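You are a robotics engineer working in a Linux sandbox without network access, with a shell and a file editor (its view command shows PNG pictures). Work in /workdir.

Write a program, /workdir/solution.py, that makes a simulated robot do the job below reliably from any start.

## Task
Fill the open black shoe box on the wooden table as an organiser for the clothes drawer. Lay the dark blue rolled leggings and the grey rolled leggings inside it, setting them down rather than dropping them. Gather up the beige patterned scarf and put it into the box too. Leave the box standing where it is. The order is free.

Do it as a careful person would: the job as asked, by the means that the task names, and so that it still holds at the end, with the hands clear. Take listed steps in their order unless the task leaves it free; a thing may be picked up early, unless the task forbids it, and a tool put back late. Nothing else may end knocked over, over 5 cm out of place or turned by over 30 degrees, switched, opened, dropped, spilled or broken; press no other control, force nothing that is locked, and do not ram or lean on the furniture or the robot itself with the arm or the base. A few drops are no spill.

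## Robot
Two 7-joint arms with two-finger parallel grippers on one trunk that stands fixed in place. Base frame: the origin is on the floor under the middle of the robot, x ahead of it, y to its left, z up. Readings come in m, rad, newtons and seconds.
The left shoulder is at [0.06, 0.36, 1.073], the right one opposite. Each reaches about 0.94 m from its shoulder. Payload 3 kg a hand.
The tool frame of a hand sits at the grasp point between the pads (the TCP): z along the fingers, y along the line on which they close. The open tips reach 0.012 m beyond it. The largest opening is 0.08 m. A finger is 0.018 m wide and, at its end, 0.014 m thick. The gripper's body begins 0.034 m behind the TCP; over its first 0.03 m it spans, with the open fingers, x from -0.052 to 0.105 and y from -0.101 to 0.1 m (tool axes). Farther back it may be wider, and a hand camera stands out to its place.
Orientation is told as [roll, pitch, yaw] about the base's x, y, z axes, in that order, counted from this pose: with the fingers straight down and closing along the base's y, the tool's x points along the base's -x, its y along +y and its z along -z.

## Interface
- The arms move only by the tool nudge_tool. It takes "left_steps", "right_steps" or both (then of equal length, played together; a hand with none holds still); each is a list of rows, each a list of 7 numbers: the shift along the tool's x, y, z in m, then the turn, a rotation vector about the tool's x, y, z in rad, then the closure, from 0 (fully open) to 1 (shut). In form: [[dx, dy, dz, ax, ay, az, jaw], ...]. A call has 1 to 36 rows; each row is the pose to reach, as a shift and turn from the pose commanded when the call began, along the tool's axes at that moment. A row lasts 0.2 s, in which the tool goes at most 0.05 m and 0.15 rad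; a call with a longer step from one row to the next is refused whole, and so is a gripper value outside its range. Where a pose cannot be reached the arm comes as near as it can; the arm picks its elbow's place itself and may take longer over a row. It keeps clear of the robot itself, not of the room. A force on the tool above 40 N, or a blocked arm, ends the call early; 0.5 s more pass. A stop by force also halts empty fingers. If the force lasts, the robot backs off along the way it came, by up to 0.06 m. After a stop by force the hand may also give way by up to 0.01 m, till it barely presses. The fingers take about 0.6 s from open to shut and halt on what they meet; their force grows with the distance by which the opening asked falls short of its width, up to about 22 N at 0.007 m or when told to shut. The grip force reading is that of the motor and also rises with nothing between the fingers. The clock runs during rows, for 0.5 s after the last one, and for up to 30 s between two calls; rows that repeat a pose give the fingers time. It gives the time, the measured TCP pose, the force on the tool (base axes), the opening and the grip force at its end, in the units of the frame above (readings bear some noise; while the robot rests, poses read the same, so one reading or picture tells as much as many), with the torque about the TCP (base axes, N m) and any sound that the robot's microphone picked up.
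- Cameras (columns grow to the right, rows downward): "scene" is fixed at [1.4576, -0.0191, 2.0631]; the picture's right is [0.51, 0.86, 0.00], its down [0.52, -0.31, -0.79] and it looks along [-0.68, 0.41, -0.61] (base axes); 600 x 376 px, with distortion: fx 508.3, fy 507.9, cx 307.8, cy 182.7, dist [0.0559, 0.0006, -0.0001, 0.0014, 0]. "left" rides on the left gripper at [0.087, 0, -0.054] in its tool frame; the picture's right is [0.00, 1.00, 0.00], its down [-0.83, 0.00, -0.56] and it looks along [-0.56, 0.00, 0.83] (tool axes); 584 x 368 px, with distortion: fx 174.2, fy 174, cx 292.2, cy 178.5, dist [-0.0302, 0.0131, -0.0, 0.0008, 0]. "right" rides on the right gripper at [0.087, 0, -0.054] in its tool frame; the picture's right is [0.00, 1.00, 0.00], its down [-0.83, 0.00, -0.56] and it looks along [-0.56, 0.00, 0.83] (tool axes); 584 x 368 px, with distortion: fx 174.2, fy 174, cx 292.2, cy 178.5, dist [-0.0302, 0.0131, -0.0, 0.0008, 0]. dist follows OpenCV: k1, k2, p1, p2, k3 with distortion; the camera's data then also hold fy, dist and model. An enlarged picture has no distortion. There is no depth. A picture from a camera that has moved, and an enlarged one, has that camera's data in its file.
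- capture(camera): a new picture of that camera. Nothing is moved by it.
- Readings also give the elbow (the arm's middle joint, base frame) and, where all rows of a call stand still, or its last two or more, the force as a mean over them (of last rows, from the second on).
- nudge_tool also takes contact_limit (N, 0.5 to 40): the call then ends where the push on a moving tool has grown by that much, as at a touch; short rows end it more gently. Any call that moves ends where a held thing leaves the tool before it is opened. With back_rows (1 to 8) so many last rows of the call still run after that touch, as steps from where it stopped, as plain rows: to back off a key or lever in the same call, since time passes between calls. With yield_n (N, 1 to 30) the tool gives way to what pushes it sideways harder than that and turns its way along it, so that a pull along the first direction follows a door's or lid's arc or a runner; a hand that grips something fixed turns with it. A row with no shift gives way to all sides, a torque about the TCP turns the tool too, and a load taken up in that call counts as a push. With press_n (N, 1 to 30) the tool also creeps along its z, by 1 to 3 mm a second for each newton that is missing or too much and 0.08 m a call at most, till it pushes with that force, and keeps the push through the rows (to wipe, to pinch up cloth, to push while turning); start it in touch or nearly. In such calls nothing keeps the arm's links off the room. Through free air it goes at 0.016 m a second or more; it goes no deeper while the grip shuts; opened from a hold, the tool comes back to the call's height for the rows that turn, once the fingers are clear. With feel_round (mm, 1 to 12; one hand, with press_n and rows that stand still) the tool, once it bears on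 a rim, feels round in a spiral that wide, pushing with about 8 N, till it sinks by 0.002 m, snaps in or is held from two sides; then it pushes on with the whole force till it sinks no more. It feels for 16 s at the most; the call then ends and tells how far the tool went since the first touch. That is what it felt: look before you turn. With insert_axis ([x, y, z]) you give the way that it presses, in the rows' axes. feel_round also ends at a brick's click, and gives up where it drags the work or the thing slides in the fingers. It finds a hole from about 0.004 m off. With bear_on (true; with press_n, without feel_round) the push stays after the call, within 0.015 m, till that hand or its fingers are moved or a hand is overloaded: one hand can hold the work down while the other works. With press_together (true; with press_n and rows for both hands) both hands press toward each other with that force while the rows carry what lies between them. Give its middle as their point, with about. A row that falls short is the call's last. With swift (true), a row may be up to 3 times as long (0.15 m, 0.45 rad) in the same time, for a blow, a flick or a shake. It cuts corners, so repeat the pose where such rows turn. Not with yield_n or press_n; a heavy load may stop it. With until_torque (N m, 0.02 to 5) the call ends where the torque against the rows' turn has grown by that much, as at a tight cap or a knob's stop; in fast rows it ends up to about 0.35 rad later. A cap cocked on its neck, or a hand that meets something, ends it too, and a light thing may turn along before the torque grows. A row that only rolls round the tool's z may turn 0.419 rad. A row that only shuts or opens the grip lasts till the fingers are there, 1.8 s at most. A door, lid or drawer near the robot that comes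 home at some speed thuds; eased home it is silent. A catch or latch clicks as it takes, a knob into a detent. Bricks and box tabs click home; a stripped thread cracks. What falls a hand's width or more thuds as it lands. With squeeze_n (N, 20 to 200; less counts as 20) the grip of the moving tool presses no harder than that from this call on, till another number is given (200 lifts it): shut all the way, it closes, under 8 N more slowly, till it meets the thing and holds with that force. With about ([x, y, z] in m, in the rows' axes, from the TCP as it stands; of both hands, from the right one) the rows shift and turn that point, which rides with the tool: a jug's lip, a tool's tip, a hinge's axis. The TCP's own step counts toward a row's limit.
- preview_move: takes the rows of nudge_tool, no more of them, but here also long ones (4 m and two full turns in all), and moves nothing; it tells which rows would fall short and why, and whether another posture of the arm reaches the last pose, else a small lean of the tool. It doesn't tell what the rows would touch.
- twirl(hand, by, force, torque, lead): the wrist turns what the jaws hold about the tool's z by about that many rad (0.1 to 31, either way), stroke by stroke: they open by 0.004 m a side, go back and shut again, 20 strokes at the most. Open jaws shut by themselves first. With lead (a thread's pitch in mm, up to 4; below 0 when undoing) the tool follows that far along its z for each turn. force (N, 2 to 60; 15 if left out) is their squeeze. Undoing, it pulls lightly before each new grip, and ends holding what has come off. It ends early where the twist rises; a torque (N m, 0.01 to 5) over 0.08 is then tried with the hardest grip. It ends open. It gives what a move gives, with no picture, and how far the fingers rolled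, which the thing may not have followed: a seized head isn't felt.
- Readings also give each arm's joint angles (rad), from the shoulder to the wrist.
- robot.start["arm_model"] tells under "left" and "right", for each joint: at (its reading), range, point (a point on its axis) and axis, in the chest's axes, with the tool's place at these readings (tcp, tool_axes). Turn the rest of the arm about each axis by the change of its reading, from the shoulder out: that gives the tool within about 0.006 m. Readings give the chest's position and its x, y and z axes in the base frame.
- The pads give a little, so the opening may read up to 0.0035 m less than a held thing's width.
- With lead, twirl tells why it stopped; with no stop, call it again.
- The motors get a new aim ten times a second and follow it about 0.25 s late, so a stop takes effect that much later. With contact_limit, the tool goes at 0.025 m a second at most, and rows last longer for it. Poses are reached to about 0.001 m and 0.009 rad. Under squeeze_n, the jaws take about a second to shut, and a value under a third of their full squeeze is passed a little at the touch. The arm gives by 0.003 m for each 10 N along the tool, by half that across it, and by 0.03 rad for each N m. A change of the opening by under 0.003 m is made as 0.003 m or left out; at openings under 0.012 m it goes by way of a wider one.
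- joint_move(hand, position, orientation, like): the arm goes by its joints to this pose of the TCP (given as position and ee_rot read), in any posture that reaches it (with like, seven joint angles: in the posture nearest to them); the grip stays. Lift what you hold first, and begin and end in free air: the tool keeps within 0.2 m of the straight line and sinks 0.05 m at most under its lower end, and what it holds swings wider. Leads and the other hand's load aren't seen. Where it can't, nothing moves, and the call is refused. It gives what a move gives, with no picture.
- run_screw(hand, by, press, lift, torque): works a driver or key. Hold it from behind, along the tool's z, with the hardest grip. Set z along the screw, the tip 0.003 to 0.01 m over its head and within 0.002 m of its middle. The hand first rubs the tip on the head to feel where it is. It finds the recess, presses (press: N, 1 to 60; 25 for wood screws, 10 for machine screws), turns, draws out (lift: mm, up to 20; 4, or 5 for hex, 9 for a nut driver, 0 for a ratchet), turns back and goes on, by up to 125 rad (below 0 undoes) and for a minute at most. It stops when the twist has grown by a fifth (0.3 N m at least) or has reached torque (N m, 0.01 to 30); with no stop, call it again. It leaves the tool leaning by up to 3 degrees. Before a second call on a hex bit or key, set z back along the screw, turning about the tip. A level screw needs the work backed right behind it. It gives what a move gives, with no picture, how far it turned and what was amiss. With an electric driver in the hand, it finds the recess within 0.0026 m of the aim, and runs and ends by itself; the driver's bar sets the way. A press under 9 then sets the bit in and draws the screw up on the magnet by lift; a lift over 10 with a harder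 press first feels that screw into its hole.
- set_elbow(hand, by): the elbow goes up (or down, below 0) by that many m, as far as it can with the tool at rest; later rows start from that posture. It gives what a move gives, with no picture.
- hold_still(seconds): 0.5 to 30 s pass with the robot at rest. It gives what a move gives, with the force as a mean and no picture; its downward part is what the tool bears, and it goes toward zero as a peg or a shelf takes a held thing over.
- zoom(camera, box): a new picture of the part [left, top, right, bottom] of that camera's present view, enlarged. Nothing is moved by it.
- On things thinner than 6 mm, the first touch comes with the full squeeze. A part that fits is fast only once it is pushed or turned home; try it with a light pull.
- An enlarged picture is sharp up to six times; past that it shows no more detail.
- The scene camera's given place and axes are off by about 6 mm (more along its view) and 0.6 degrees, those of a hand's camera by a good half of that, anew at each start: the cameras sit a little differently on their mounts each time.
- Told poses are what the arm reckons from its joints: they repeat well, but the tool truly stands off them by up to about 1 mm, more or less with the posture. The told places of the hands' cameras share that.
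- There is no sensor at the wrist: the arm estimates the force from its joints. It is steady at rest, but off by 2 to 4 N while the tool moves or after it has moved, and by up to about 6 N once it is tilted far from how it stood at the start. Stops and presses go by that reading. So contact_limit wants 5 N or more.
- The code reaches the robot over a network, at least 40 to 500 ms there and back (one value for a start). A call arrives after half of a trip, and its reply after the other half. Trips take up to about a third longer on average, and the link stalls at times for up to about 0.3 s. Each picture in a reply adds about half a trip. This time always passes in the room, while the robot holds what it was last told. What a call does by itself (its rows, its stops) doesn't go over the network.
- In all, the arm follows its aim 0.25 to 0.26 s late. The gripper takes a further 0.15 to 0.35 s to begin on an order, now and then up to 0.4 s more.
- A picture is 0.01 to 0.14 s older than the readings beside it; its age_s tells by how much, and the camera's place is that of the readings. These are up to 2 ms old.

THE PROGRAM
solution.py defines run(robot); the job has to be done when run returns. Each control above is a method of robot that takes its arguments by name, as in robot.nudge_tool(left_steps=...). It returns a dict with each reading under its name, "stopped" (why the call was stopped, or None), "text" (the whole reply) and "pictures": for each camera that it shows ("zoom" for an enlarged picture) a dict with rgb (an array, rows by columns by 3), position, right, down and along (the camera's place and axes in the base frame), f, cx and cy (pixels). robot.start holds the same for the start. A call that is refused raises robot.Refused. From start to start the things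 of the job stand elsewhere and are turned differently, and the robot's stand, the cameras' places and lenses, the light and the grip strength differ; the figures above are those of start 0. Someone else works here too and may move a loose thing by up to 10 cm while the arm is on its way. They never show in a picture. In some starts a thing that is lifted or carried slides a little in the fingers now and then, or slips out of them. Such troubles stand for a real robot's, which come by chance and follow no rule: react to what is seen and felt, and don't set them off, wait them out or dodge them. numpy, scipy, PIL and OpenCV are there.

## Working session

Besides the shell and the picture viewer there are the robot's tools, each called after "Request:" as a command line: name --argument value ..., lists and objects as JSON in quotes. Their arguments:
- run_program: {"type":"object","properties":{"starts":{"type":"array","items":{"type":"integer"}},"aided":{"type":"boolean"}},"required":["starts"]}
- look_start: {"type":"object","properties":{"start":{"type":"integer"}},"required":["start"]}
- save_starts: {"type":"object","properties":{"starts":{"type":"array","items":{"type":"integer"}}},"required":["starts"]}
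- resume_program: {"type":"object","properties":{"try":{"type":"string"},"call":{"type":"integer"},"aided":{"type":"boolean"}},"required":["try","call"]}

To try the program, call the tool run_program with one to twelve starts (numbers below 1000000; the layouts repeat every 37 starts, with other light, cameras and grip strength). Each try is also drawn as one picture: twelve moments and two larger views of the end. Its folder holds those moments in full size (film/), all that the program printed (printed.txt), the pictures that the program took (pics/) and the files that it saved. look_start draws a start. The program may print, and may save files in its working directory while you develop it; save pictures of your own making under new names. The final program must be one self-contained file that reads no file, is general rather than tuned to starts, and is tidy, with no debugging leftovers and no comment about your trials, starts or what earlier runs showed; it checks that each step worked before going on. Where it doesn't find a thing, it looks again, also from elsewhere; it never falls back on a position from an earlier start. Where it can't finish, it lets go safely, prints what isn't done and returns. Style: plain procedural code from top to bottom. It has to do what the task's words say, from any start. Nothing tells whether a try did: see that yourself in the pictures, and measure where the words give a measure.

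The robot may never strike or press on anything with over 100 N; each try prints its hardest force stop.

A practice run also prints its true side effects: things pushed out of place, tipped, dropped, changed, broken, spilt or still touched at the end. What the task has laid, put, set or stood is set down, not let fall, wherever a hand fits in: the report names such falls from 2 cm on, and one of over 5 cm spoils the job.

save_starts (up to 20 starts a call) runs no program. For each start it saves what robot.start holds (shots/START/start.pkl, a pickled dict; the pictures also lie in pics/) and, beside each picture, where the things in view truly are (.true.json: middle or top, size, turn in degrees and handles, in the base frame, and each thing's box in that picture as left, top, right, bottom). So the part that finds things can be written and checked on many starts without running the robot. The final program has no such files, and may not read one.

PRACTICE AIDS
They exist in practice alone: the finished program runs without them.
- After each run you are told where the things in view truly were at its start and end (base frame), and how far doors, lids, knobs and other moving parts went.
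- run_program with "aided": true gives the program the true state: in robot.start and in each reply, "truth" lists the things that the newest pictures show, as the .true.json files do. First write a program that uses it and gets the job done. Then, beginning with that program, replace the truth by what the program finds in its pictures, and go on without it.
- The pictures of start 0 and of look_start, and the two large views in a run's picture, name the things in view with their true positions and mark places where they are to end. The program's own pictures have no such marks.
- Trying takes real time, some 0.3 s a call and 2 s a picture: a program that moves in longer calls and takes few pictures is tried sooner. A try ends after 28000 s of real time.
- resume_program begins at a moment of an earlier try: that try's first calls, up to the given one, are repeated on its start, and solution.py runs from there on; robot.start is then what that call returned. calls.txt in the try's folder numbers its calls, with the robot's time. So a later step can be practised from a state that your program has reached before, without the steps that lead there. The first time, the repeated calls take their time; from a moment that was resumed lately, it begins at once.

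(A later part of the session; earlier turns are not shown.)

View /workdir/pics/m_scene_0.png

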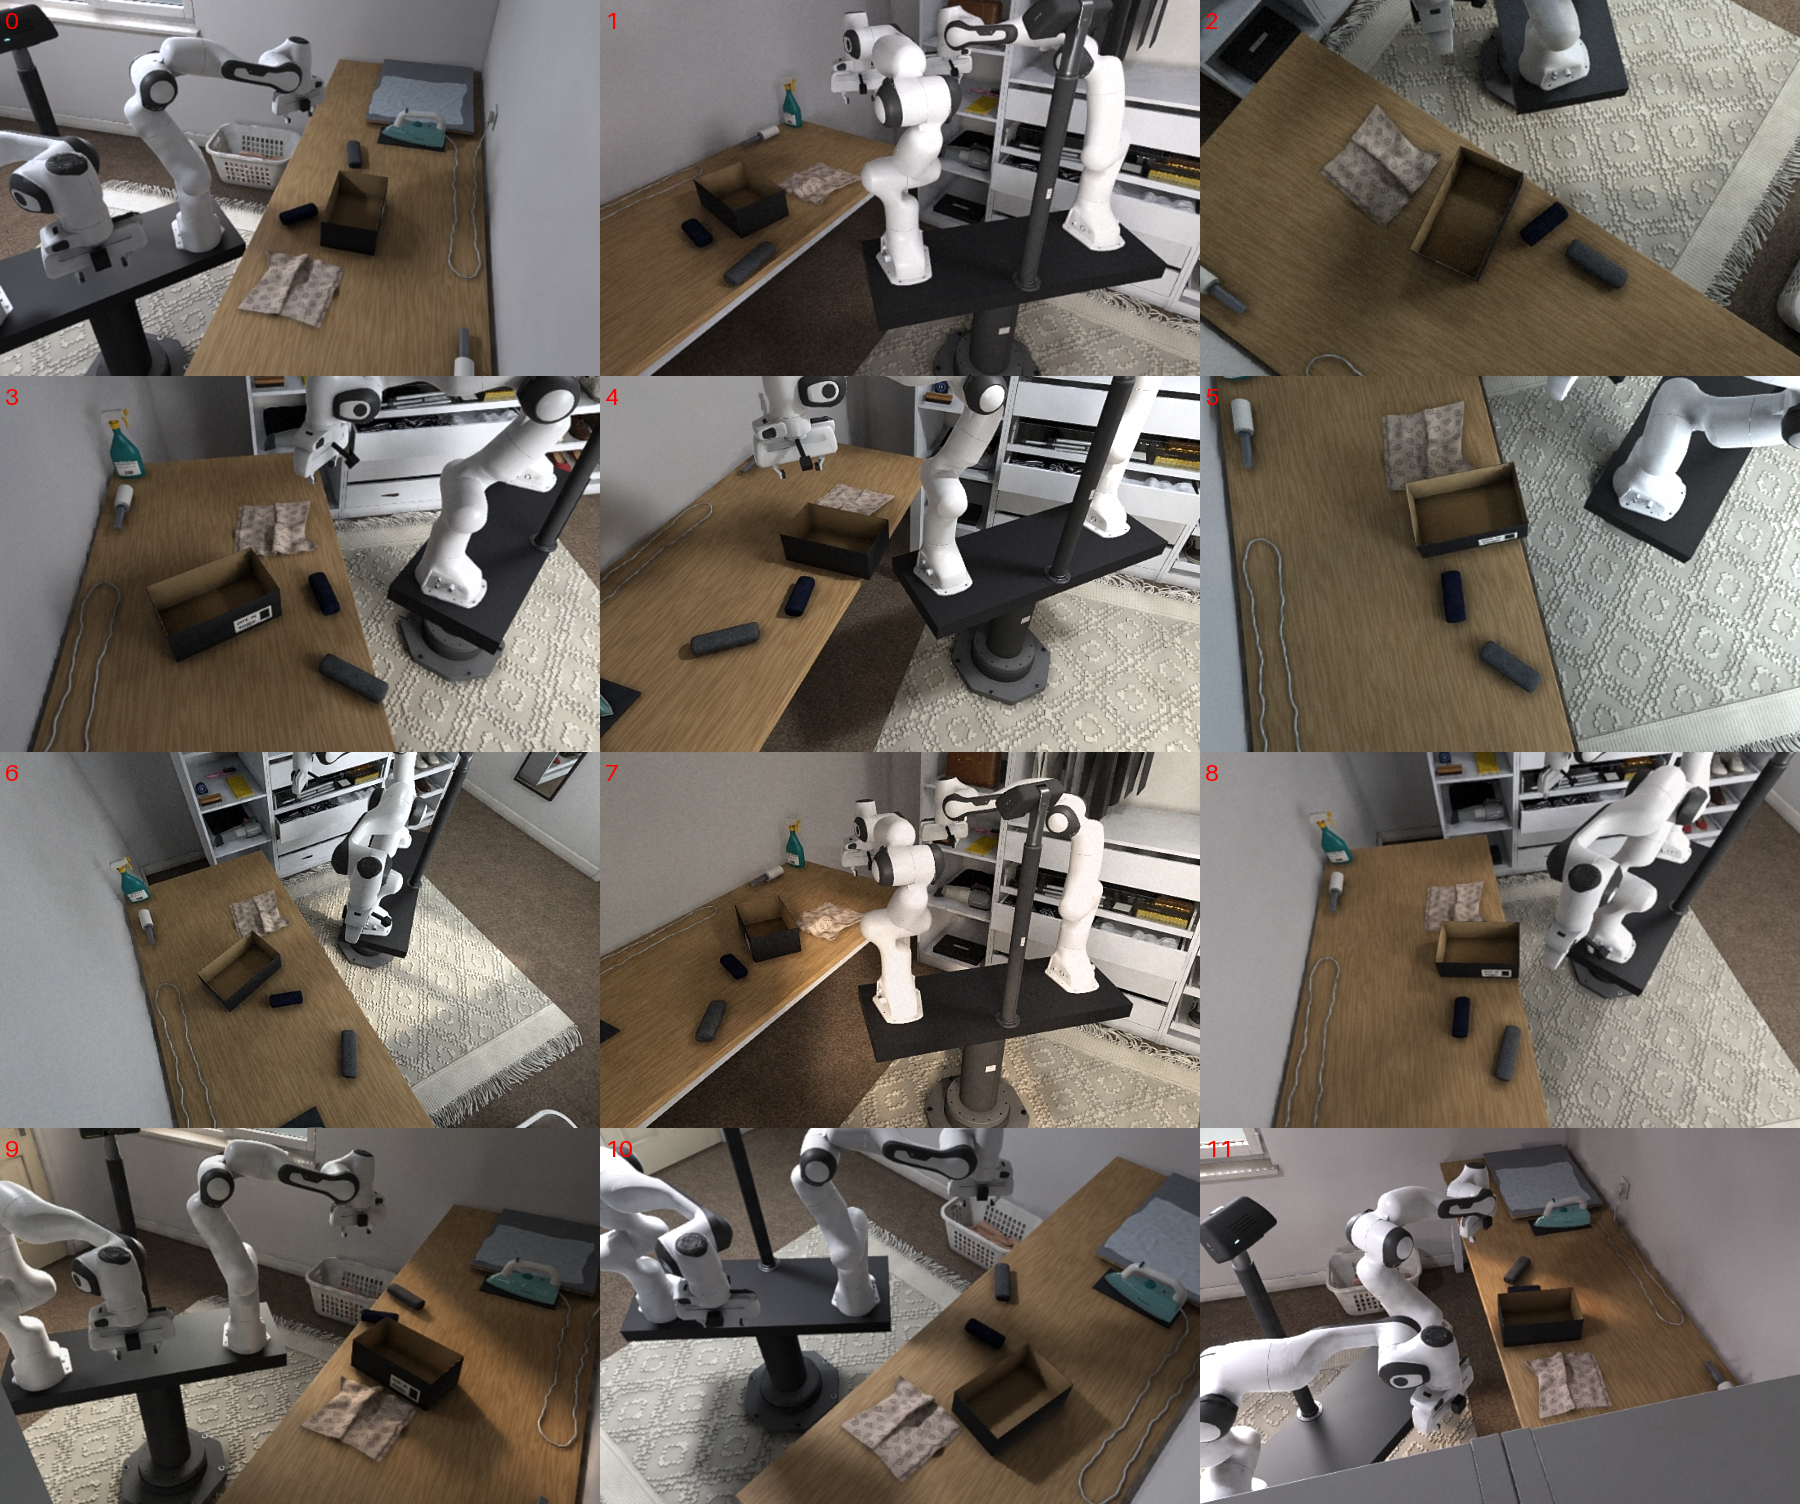

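View /workdir/pics/m_scene_12.png

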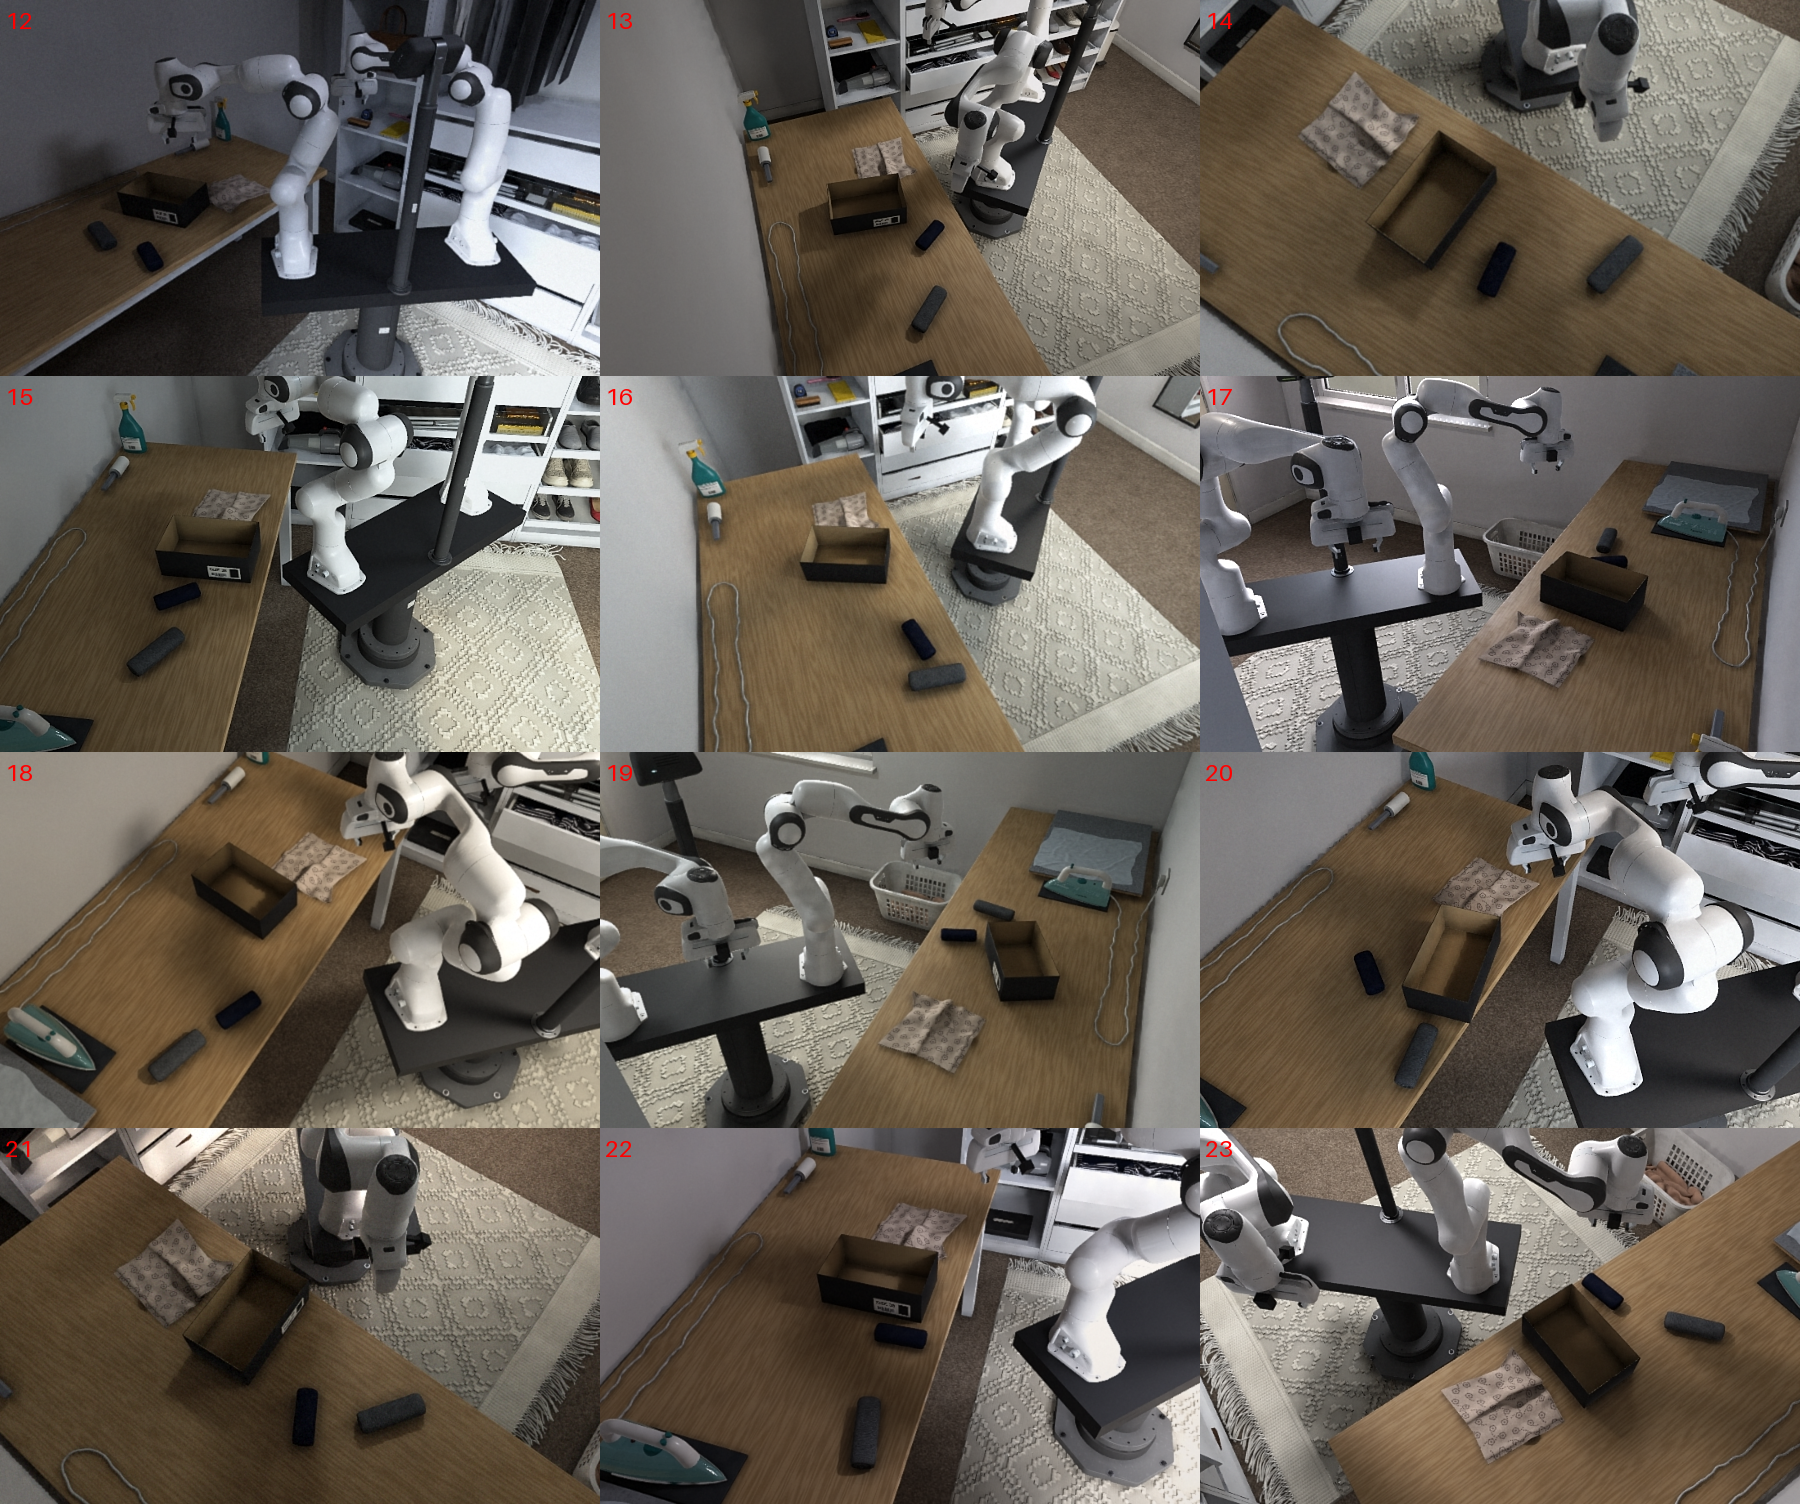

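View /workdir/pics/m_left_0.png

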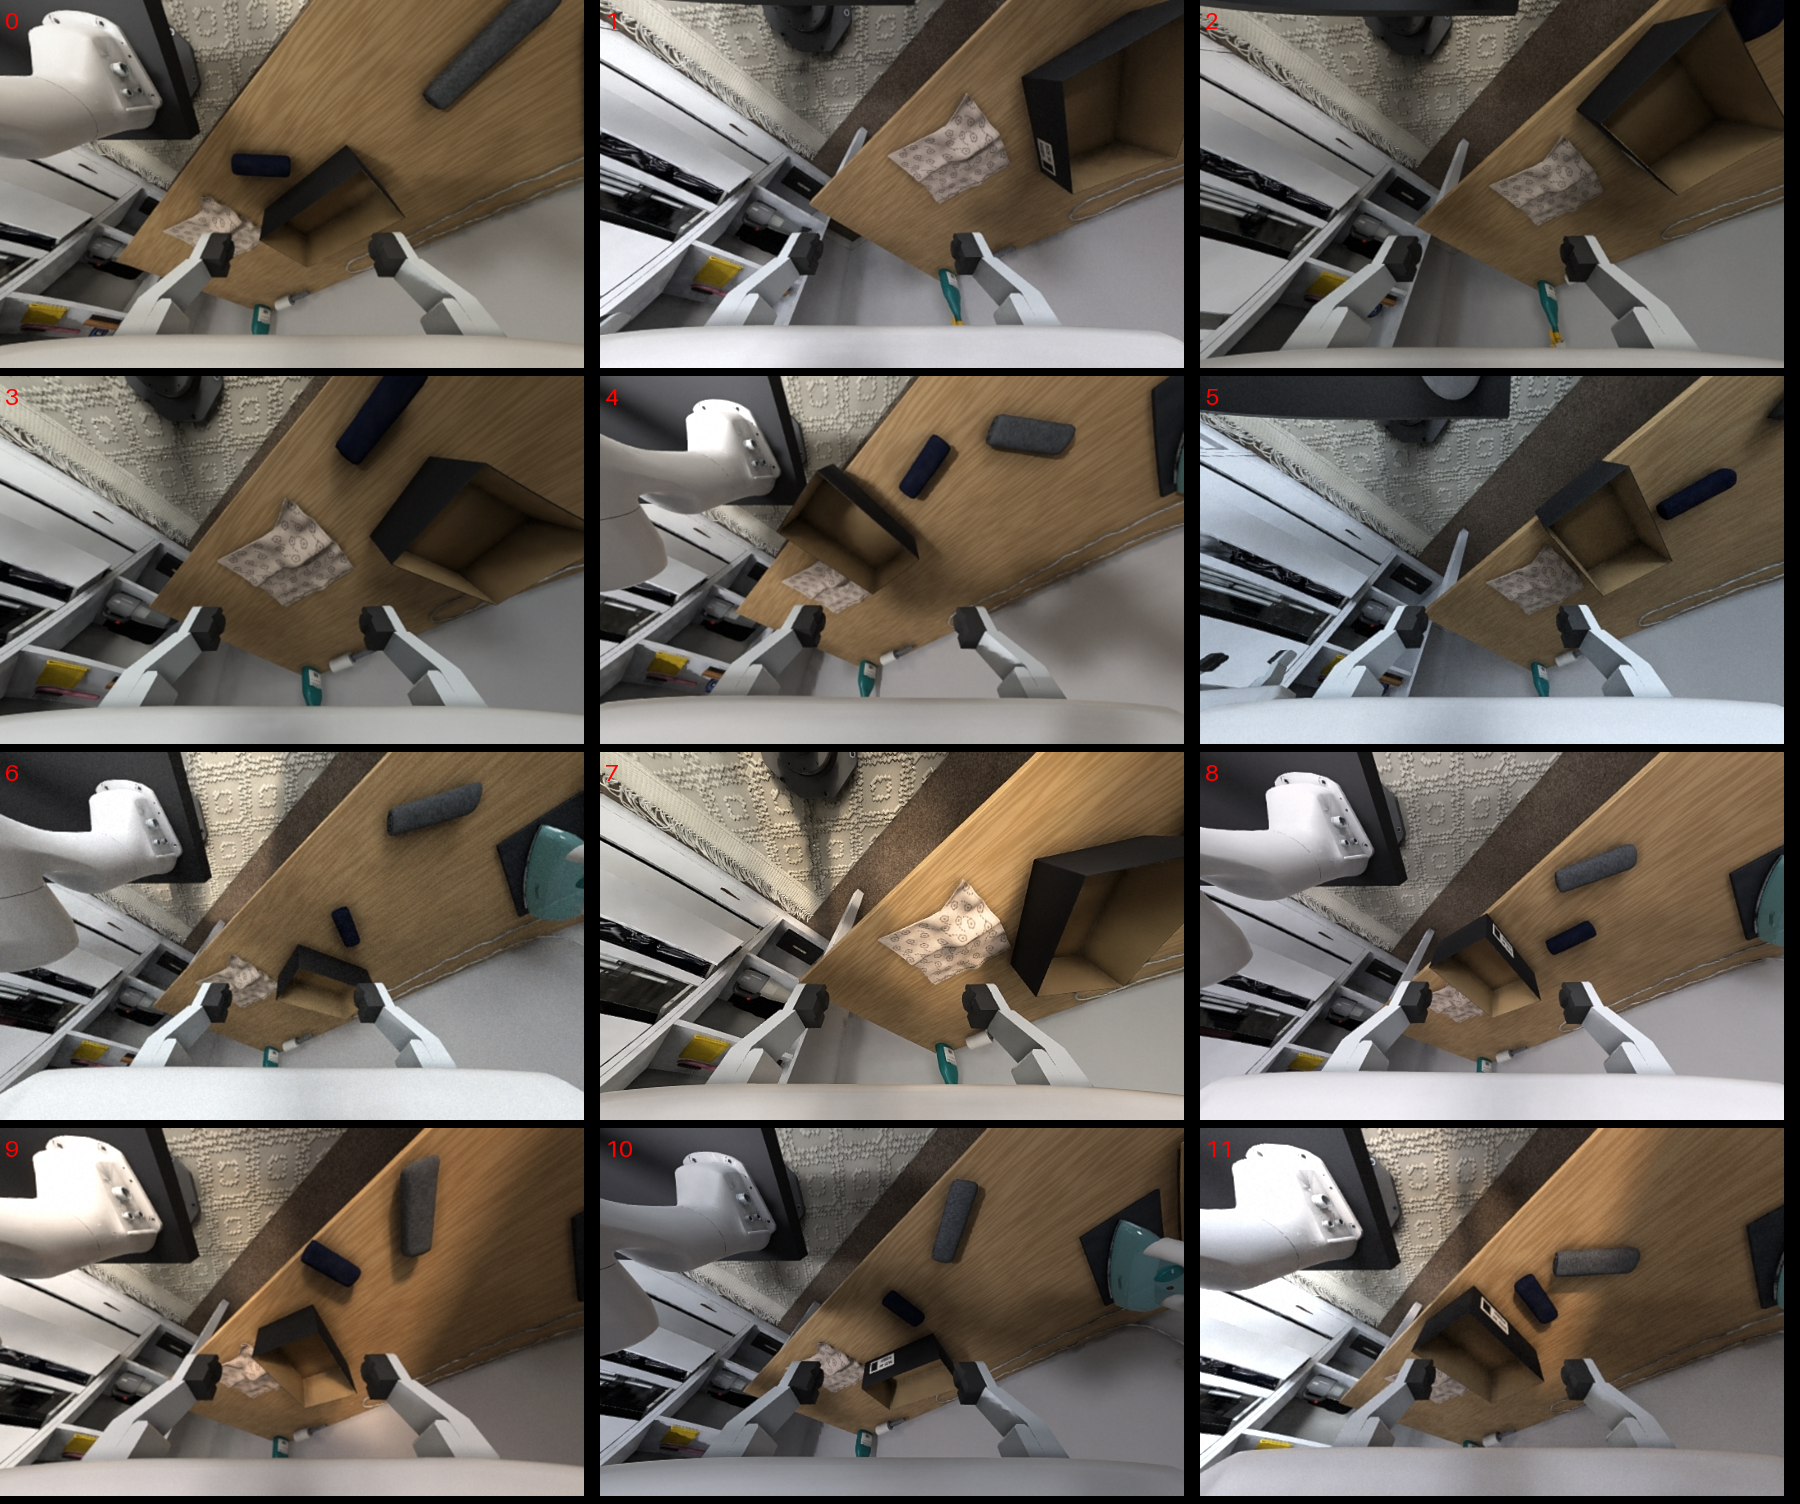

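```bash
cd /workdir; cat > base.py <<'E'
import numpy as np, cv2, pickle, time
from scipy.spatial.transform import Rotation as Rot
R0=np.diag([-1.,1,-1])
S={}
def note(r):
    S['r']=r
    return r
def pose(h='left'):
    r=S['r']; return np.array(r[h+'_position']), Rot.from_euler('xyz',r[h+'_ee_rot']).as_matrix()@R0
def down(yaw,pitch=0,roll=0):
    return Rot.from_euler('z',yaw).as_matrix()@R0@Rot.from_euler('y',pitch).as_matrix()@Rot.from_euler('x',roll).as_matrix()
def eul(R): return Rot.from_matrix(R@R0).as_euler('xyz').tolist()
def go(robot,p,R,jaw=0,h='left',step=0.04,**kw):
    p0,Ra=pose(h); d=Ra.T@(np.array(p)-p0); w=Rot.from_matrix(Ra.T@R).as_rotvec()
    n=int(max(1,np.ceil(np.linalg.norm(d)/step),np.ceil(np.linalg.norm(w)/0.12)))
    rows=[[*(d*k/n),*(w*k/n),jaw] for k in range(1,n+1)]
    rows=[[float(x) for x in r] for r in rows]
    r=note(robot.nudge_tool(**{h+'_steps':rows},**kw))
    print('go',np.round(p,4),'->',r[h+'_position'],r[h+'_ee_rot'],r[h+'_wrist_force'],r[h+'_gripper_width'],r[h+'_grasp_force'],r['stopped'],r['clock'],list(r.get('pictures',{})))
    return r
def keep(name,r):
    pickle.dump(r,open(name+'.pkl','wb'))
    for c,p in r['pictures'].items(): cv2.imwrite(f'{name}_{c}.png',p['rgb'][:,:,::-1])
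def proj(c,P):
    d=np.array(P)-c['position']; x=d@c['right']/(d@c['along']); y=d@c['down']/(d@c['along'])
    return c['cx']+c['f']*x,c['cy']+c['f']*y
E
cat base.py > solution.py; cat >> solution.py <<'E'
def run(robot):
    note(robot.start)
    sc=robot.start['pictures']['scene']
    p=np.array([0.55,0.15,1.2])
    v=p-sc['position']; v/=np.linalg.norm(v)
    r_=np.cross(v,[0,0,1.]); r_/=np.linalg.norm(r_); d_=np.cross(v,r_)
    views={'alongy':np.c_[np.cross(v,d_),v,d_],'alongx':np.c_[v,np.cross(d_,v),d_],'alongmx':np.c_[-v,np.cross(d_,-v),d_],'alongz':np.c_[d_,np.cross(-v,d_),-v]}
    for n,R in views.items():
        try:
            r=note(robot.joint_move(hand='right',position=p.tolist(),orientation=eul(R)))
            print(r['text'])
        except robot.Refused as e:
            print(n,e); continue
        u,w=proj(sc,p-0.09*R[:,2])
        z=robot.zoom(camera='scene',box=[u-80,w-60,u+80,w+60]); z['pose']=pose('right'); keep(n,z)
        print(z['text'])
    yaw=np.radians(45)
    r=go(robot,[0.3,0.84,1.10],down(yaw)); keep('over',r); print(r['text'])
    keep('c1',robot.capture(camera='left'))
    r=go(robot,[0.3,0.84,1.10],down(yaw,0.5)); keep('c2',robot.capture(camera='left'))
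    z=robot.zoom(camera='left',box=[200,100,300,163]); keep('z1',z); print({k:(v if k!='rgb' else v.shape) for k,v in z['pictures']['zoom'].items()})
    z=robot.zoom(camera='left',box=[0,0,584,368]); keep('z2',z); print({k:(v if k!='rgb' else v.shape) for k,v in z['pictures']['zoom'].items()})
    z=robot.zoom(camera='left',box=[150,50,450,300]); keep('z3',z); print({k:(v if k!='rgb' else v.shape) for k,v in z['pictures']['zoom'].items()})
    print(robot.preview_move(left_steps=[[0,0.1,0,0,0,0,0],[0,0.6,0,0,0,0,0]]))
    u,w=proj(sc,[0.487,0.517,0.81]); keep('scarf',robot.zoom(camera='scene',box=[u-80,w-50,u+80,w+50]))
    u,w=proj(sc,[0.201,0.699,0.82]); keep('blue',robot.zoom(camera='scene',box=[u-50,w-32,u+50,w+32]))
E
```

```text
(no output)
```

Request:
run_program --starts '[0]' --aided true

```text
start 0: the program ran to its end; ended at 24 s after 17 calls; force stops 0; side effects: none; picture: runs/003_start0/film.png
truly, at the start (base frame, m): rolled leggings middle [0.201, 0.699, 0.82], turned -93.0 degrees; shoe box middle [0.329, 0.865, 0.858], turned 135.0 degrees; rolled leggings middle [-0.021, 1.108, 0.82], turned 148.0 degrees; patterned scarf middle [0.487, 0.517, 0.807], its own corners (two of the hem, then the upper outer ends) [[0.507, 0.699, 0.801], [0.306, 0.509, 0.819], [0.475, 0.321, 0.806], [0.664, 0.501, 0.803]], the middle of its top edge [0.554, 0.41, 0.811], 34% lying open
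truly, at the end (base frame, m): rolled leggings middle [0.201, 0.699, 0.82], turned -93.0 degrees; shoe box middle [0.329, 0.865, 0.858], turned 135.0 degrees; rolled leggings middle [-0.021, 1.108, 0.82], turned 148.0 degrees; patterned scarf middle [0.487, 0.517, 0.807], its own corners (two of the hem, then the upper outer ends) [[0.507, 0.699, 0.801], [0.306, 0.509, 0.819], [0.475, 0.321, 0.806], [0.664, 0.501, 0.803]], the middle of its top edge [0.554, 0.41, 0.811], 34% lying open
]
left_elbow: [0.0919, 0.418, 1.3929]
right_position: [0.5503, 0.1502, 1.1999]
right_ee_rot: [0.002, 0.754, 2.958]
right_wrist_force: [0.4, 2.0, 2.0]
right_moment: [-0.22, 0.25, -0.15]
right_gripper_width: 0.08
right_grasp_force: 0.0
right_joint angles: [0.836, 0.278, 0.131, 1.538, -0.81, 1.114, -1.707]
right_elbow: [0.163, -0.2299, 1.3549]
left joints allow a turn about the tool's z of: [3.316, -2.269]
chest position: [-0.0001, 0.0001, 1.0729]
chest axes: [[1.0, 0.0, 0.0], [0.0, 1.0, 0.0], [0.0, 0.0, 1.0]]
go [0.3  0.84 1.1 ] -> [0.3005, 0.8391, 1.0996] [0.0, 0.498, 0.785] [-0.7, -0.2, -2.9] 0.08 0.1 None 19.4 []
{'position': array([0.2651, 0.8027, 1.1875]), 'right': array([-0.7068,  0.7074,  0.0008]), 'down': array([0.7039, 0.7032, 0.1   ]), 'along': array([ 0.0702,  0.0712, -0.995 ]), 'f': 1005.0, 'cx': 539.1, 'cy': 460.4, 'age_s': 0.021, 'rgb': (372, 584, 3)}
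{'position': array([0.2651, 0.8027, 1.1874]), 'right': array([-0.7068,  0.7074,  0.0008]), 'down': array([0.7039, 0.7032, 0.0999]), 'along': array([ 0.0702,  0.0712, -0.995 ]), 'f': 173.0, 'cx': 292.9, 'cy': 180.5, 'age_s': 0.021, 'rgb': (372, 584, 3)}
{'position': array([0.2651, 0.8027, 1.1875]), 'right': array([-0.7068,  0.7074,  0.0008]), 'down': array([0.7039, 0.7032, 0.1   ]), 'along': array([ 0.0702,  0.0712, -0.995 ]), 'f': 254.2, 'cx': 281.0, 'cy': 191.2, 'age_s': 0.028, 'rgb': (372, 584, 3)}
{'stopped': None, 'text': 'left hand would fall short: row 2 (row 2: the arm is stretched; short by 0.311 m and 0.0 rad; no clear posture reaches the last pose from here)', 'left hand would fall short': 'row 2 (row 2: the arm is stretched; short by 0.311 m and 0.0 rad; no clear posture reaches the last pose from here)', 'truth': [{'name': 'rolled leggings', 'centre': [0.201, 0.699, 0.82], 'size': [0.144, 0.057, 0.039], 'yaw': -93.0, 'tilt': 0, 'foot_top_z': [0.8, 0.839]}, {'name': 'shoe box', 'centre': [0.329, 0.865, 0.858], 'size': [0.311, 0.191, 0.116], 'yaw': 135.0, 'tilt': 0, 'foot_top_z': [0.8, 0.916]}, {'name': 'rolled leggings', 'centre': [-0.021, 1.108, 0.82], 'size': [0.176, 0.059, 0.04], 'yaw': 148.0, 'tilt': 0, 'foot_top_z': [0.8, 0.84]}, {'name': 'patterned scarf', 'centre': [0.487, 0.517, 0.807], 'corners': [[0.664, 0.501, 0.803], [0.507, 0.699, 0.801], [0.306, 0.509, 0.819], [0.475, 0.321, 0.806]], 'top_z': 0.844, 'own_corners': [[0.507, 0.699, 0.801], [0.306, 0.509, 0.819], [0.475, 0.321, 0.806], [0.664, 0.501, 0.803]], 'lies_open': 0.34, 'neck': [0.554, 0.41, 0.811]}], 'pictures': {}}
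```

```bash
cd /workdir/runs/003_start0; ls; head -40 printed.txt; cat calls.txt | cut -c1-200; cat > /workdir/mont.py <<'E'
import sys
from PIL import Image,ImageDraw
out,cols,scale=sys.argv[1],int(sys.argv[2]),float(sys.argv[3]); fs=sys.argv[4:]
ims=[Image.open(f).convert('RGB') for f in fs]
ims=[i.resize((int(i.width*scale),int(i.height*scale)),Image.LANCZOS) for i in ims]
w=max(i.width for i in ims);h=max(i.height for i in ims)
W=Image.new('RGB',(w*cols,h*((len(ims)+cols-1)//cols)))
for k,(i,f) in enumerate(zip(ims,fs)):
    ImageDraw.Draw(i).text((3,3),f[-32:],fill=(255,0,0),font_size=14); W.paste(i,(k%cols*w,k//cols*h))
W.save(out)
E
python3 ../../mont.py ../../pics/a.png 2 1 along*.png;  python3 ../../mont.py ../../pics/b.png 2 1 c1*.png c2*.png z1*png z3*.png scarf*.png blue*.png
```

```text
alongmx.pkl
alongmx_zoom.png
alongx.pkl
alongx_zoom.png
alongy.pkl
alongy_zoom.png
blue.pkl
blue_zoom.png
c1.pkl
c1_left.png
c2.pkl
c2_left.png
calls.txt
film
film.png
over.pkl
pics
printed.txt
scarf.pkl
scarf_zoom.png
solution.py
z1.pkl
z1_zoom.png
z2.pkl
z2_zoom.png
z3.pkl
z3_zoom.png
clock: 2.0
left_position: [0.0685, 0.7795, 1.148]
left_ee_rot: [0.0, 0.0, 0.0]
left_wrist_force: [0.2, -0.2, 0.3]
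left_moment: [0.12, -0.11, 0.14]
left_gripper_width: 0.08
left_grasp_force: 0.1
left_joint angles: [-1.419, -0.44, -0.113, 2.32, -0.051, 1.26, -1.504]
left_elbow: [0.0421, 0.3021, 1.394]
right_position: [0.5495, 0.15, 1.2001]
right_ee_rot: [-0.754, 0.005, 1.386]
right_wrist_force: [-1.7, 1.9, 0.4]
right_moment: [-0.14, -0.22, -0.17]
right_gripper_width: 0.08
right_grasp_force: 0.1
right_joint angles: [0.857, 0.276, 0.11, 1.538, -0.805, 1.115, -0.141]
right_elbow: [0.1611, -0.2289, 1.3551]
chest position: [-0.0001, 0.0001, 1.0729]
chest axes: [[1.0, 0.0001, 0.0], [-0.0001, 1.0, 0.0], [0.0, 0.0, 1.0]]
3.14 times; it has an f, cx and cy of its own
clock: 5.9
left_position: [0.0687, 0.7795, 1.148]
left_ee_rot: [0.0, 0.0, 0.0]
left_wrist_force: [0.5, -0.1, 0.2]
left_moment: [0.15, -0.04, 0.11]
left_gripper_width: 0.08
left_grasp_force: 0.0
left_joint angles: [-1.419, -0.44, -0.113, 2.32, -0.051, 1.26, -1.504]
left_elbow: [0.0421, 0.3021, 1.394]
right_position: [0.5499, 0.1502, 1.2004]
right_ee_rot: [0.003, -0.753, -0.189]
right_wrist_force: [-0.8, 3.7, 0.4]
right_moment: [-0.36, -0.03, -0.33]
right_gripper_width: 0.08
right_grasp_force: 0.0
right_joint angles: [1.684, 0.387, -0.899, 1.571, -0.419, 0.967, 1.25]
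right_elbow: [0.105, -0.187, 1.3459]
chest position: [-0.0001, 0.0001, 1.0729]
chest axes: [[1.0, 0.0, 0.0], [0.0, 1.0, 0.0], [0.0, 0.0, 1.0]]
3.14 times; it has an f, cx and cy of its own
1 2.0 s joint_move
2 2.5 s zoom
3 5.9 s joint_move
4 6.3 s zoom
5 11.7 s joint_move
6 12.2 s zoom
7 16.0 s nudge_tool
8 16.5 s capture
9 19.4 s nudge_tool
10 19.9 s capture
11 20.6 s zoom
12 21.3 s zoom
13 22.0 s zoom
14 22.7 s preview_move
15 23.1 s zoom
16 23.9 s zoom
```

View /workdir/pics/a.png

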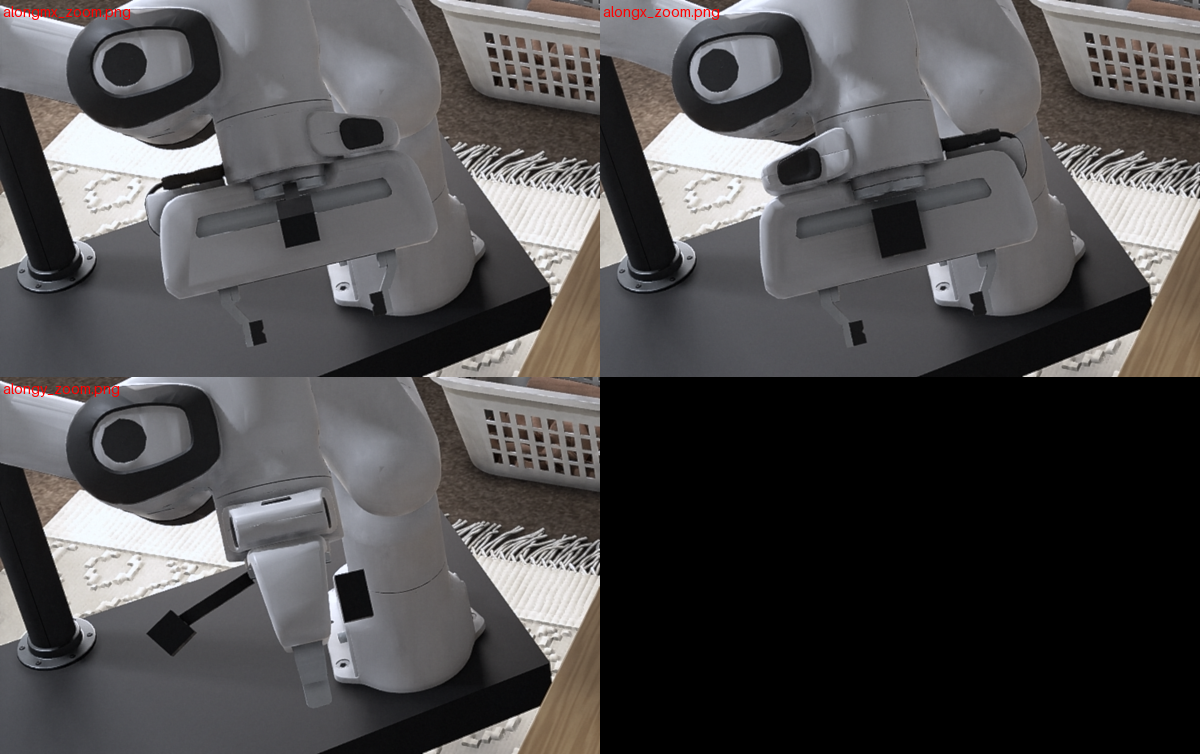

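View /workdir/pics/b.png

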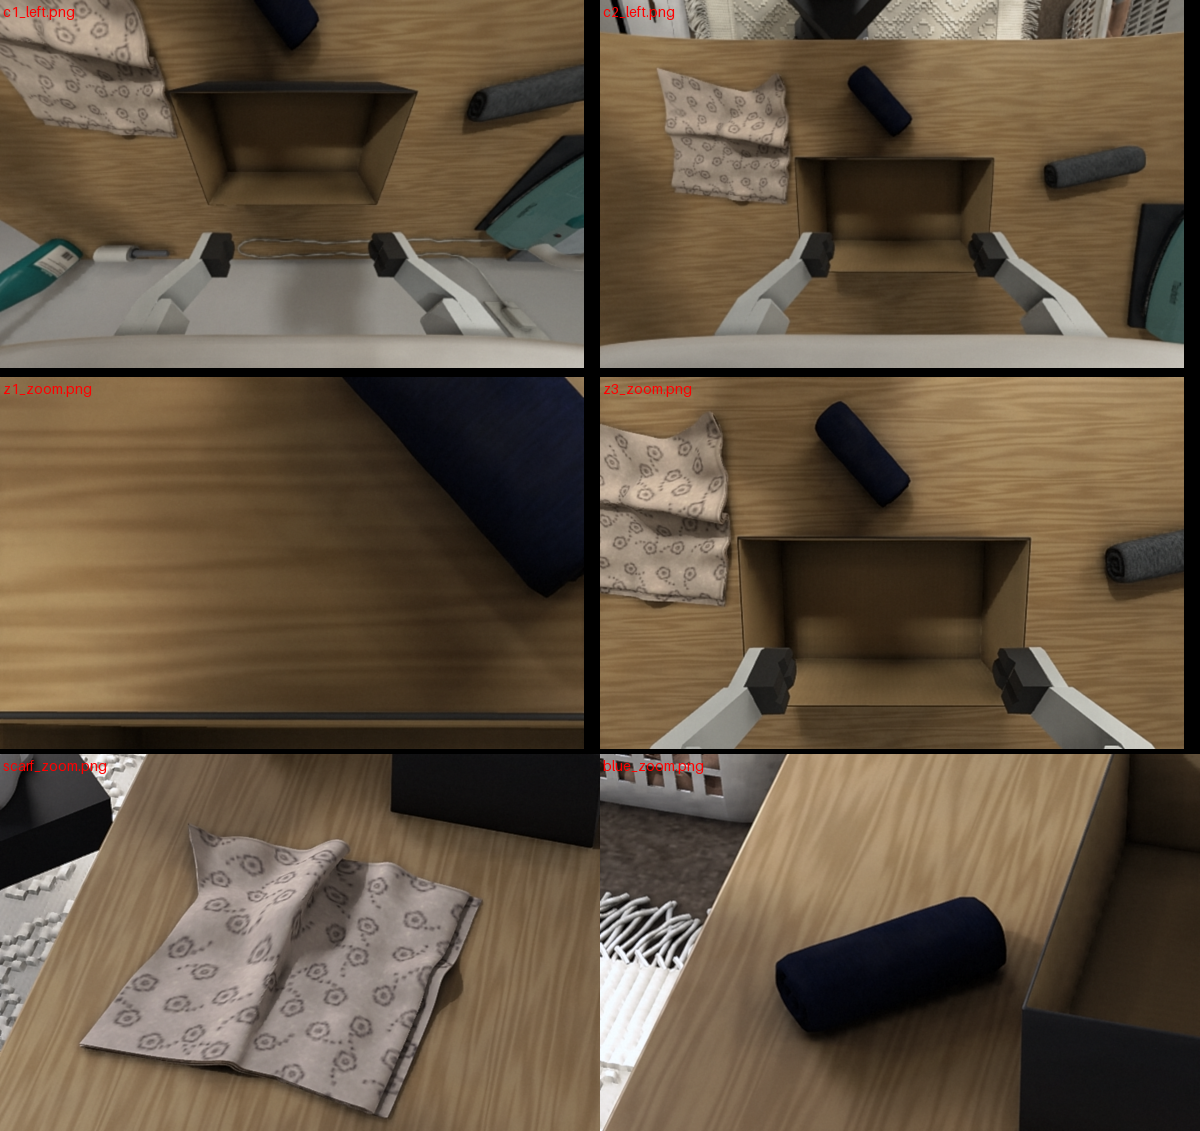

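```bash
cd /workdir; cat > t1.py <<'E'
from base import *
out=[]
for n,ax in [('alongy',0),('alongmx',1)]:
    z=pickle.load(open(f'runs/003_start0/{n}.pkl','rb')); c=z['pictures']['zoom']; p,R=z['pose']
    a=np.arange(-0.14,0.14,0.0004); b=np.arange(-0.2,0.04,0.0004)
    A,B=np.meshgrid(a,b); P=p+A[...,None]*R[:,ax]+B[...,None]*R[:,2]
    u,v=proj(c,P); im=cv2.remap(c['rgb'],u.astype('f4'),v.astype('f4'),cv2.INTER_CUBIC)
    im=(255*(im/255.)**0.7).astype('u1')
    for t in np.arange(-0.2,0.141,0.02):
        x=int(round((t+0.14)/0.0004)); y=int(round((t+0.2)/0.0004)); col=(255,0,0) if abs(t)<1e-6 else (0,200,255)
        cv2.line(im,(x,0),(x,999),col,1); cv2.line(im,(0,y),(999,y),col,1)
        cv2.putText(im,'%d'%round(t*1000),(x+2,12),0,0.4,(255,255,0)); cv2.putText(im,'%d'%round(t*1000),(2,y-2),0,0.4,(255,255,0))
    out.append(im)
cv2.imwrite('pics/a.png',np.hstack(out)[:,:,::-1])
E
python3 t1.py
```

```text
(no output)
```

View /workdir/pics/a.png

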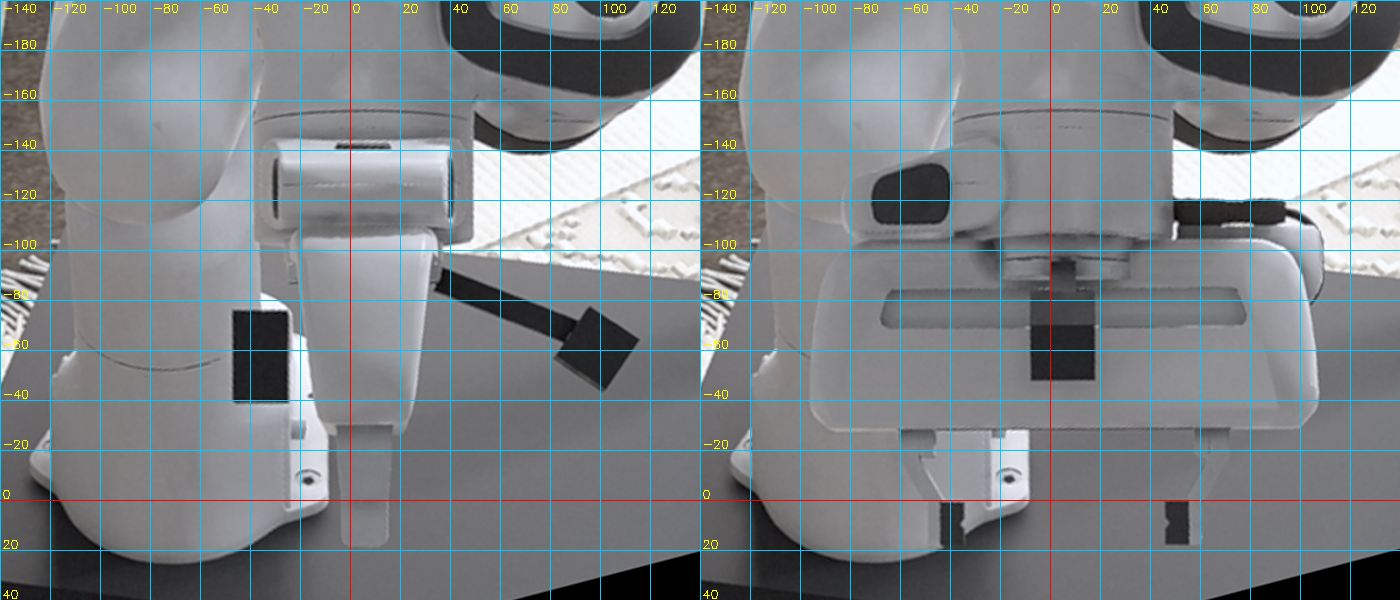

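```bash
cd /workdir; cat base.py > solution.py; cat >> solution.py <<'E'
def truth(robot):
    r=robot.capture(camera='scene'); 
    for t in r['truth']: print('   T',{k:v for k,v in t.items() if k!='box'})
    return r['truth']
def zs(robot,name,P,w=90):
    u,v=proj(robot.start['pictures']['scene'],P); keep(name,robot.zoom(camera='scene',box=[max(0,u-w),max(0,v-w*.63),min(600,u+w),min(376,v+w*.63)]))
def jaw(robot,j,n=4,**kw):
    r=note(robot.nudge_tool(left_steps=[[0,0,0,0,0,0,j]]*n,**kw)); print('jaw',r['left_gripper_width'],r['left_grasp_force'],r['left_wrist_force'],r['stopped'])
def run(robot):
    note(robot.start)
    T=robot.start['truth']
    box=[t for t in T if 'box' in t['name']][0]; rolls=[t for t in T if 'roll' in t['name']]; sc=[t for t in T if 'scarf' in t['name']][0]
    by=np.radians(box['yaw']); bc=np.array(box['centre'][:2]); u=np.array([np.cos(by),np.sin(by)])
    P=np.radians(20)
    for k,t in enumerate(rolls[::-1]):
        yaw=np.radians((t['yaw']+45)%180-45); c=t['centre'][:2]
        go(robot,[*c,1.0],down(yaw,P)); keep(f'r{k}_0',robot.capture(camera='left'))
        go(robot,[*c,0.82],down(yaw,P)); keep(f'r{k}_1',robot.capture(camera='left'))
        jaw(robot,1)
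        go(robot,[*c,1.0],down(yaw,P),1); keep(f'r{k}_2',robot.capture(camera='left')); truth(robot)
        yaw=by-np.pi/2; c=bc+u*0.042*(1-2*k)
        go(robot,[*c,0.96],down(yaw,P),1); keep(f'r{k}_3',robot.capture(camera='left')); truth(robot)
        r=go(robot,[*c,0.815],down(yaw,P),1,contact_limit=6); print(r['text']); keep(f'r{k}_4',robot.capture(camera='left')); truth(robot); zs(robot,f'r{k}_5',[*c,0.9])
        jaw(robot,0.15); truth(robot)
        go(robot,[*c,1.0],down(yaw,P),0.15); jaw(robot,0)
    c=sc['centre'][:2]; yaw=np.radians(-45)
    go(robot,[*c,1.0],down(yaw)); keep('s0',robot.capture(camera='left'))
    go(robot,[*c,0.85],down(yaw))
    go(robot,[*c,0.81],down(yaw),contact_limit=6); keep('s1',robot.capture(camera='left'))
    jaw(robot,1); keep('s2',robot.capture(camera='left'))
    go(robot,[*c,0.95],down(yaw),1); zs(robot,'s3',[*c,0.9],130); truth(robot)
    go(robot,[*c,1.2],down(yaw),1); zs(robot,'s4',[*c,1.05],130); truth(robot); keep('s5',robot.capture(camera='left'))
    yaw=by-np.pi/2
    go(robot,[*bc,1.2],down(yaw),1); zs(robot,'s6',[*bc,1.05],130); truth(robot)
    go(robot,[*bc,1.0],down(yaw,P),1,step=0.02); zs(robot,'s7',[*bc,0.95],110); truth(robot)
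    go(robot,[*bc,0.86],down(yaw,P),1,contact_limit=6); zs(robot,'s8',[*bc,0.9]); truth(robot)
    jaw(robot,0)
    go(robot,[*bc,1.15],down(yaw,P),0); zs(robot,'s9',[*bc,0.9]); truth(robot); keep('sa',robot.capture(camera='left'))
E
```

```text
(no output)
```

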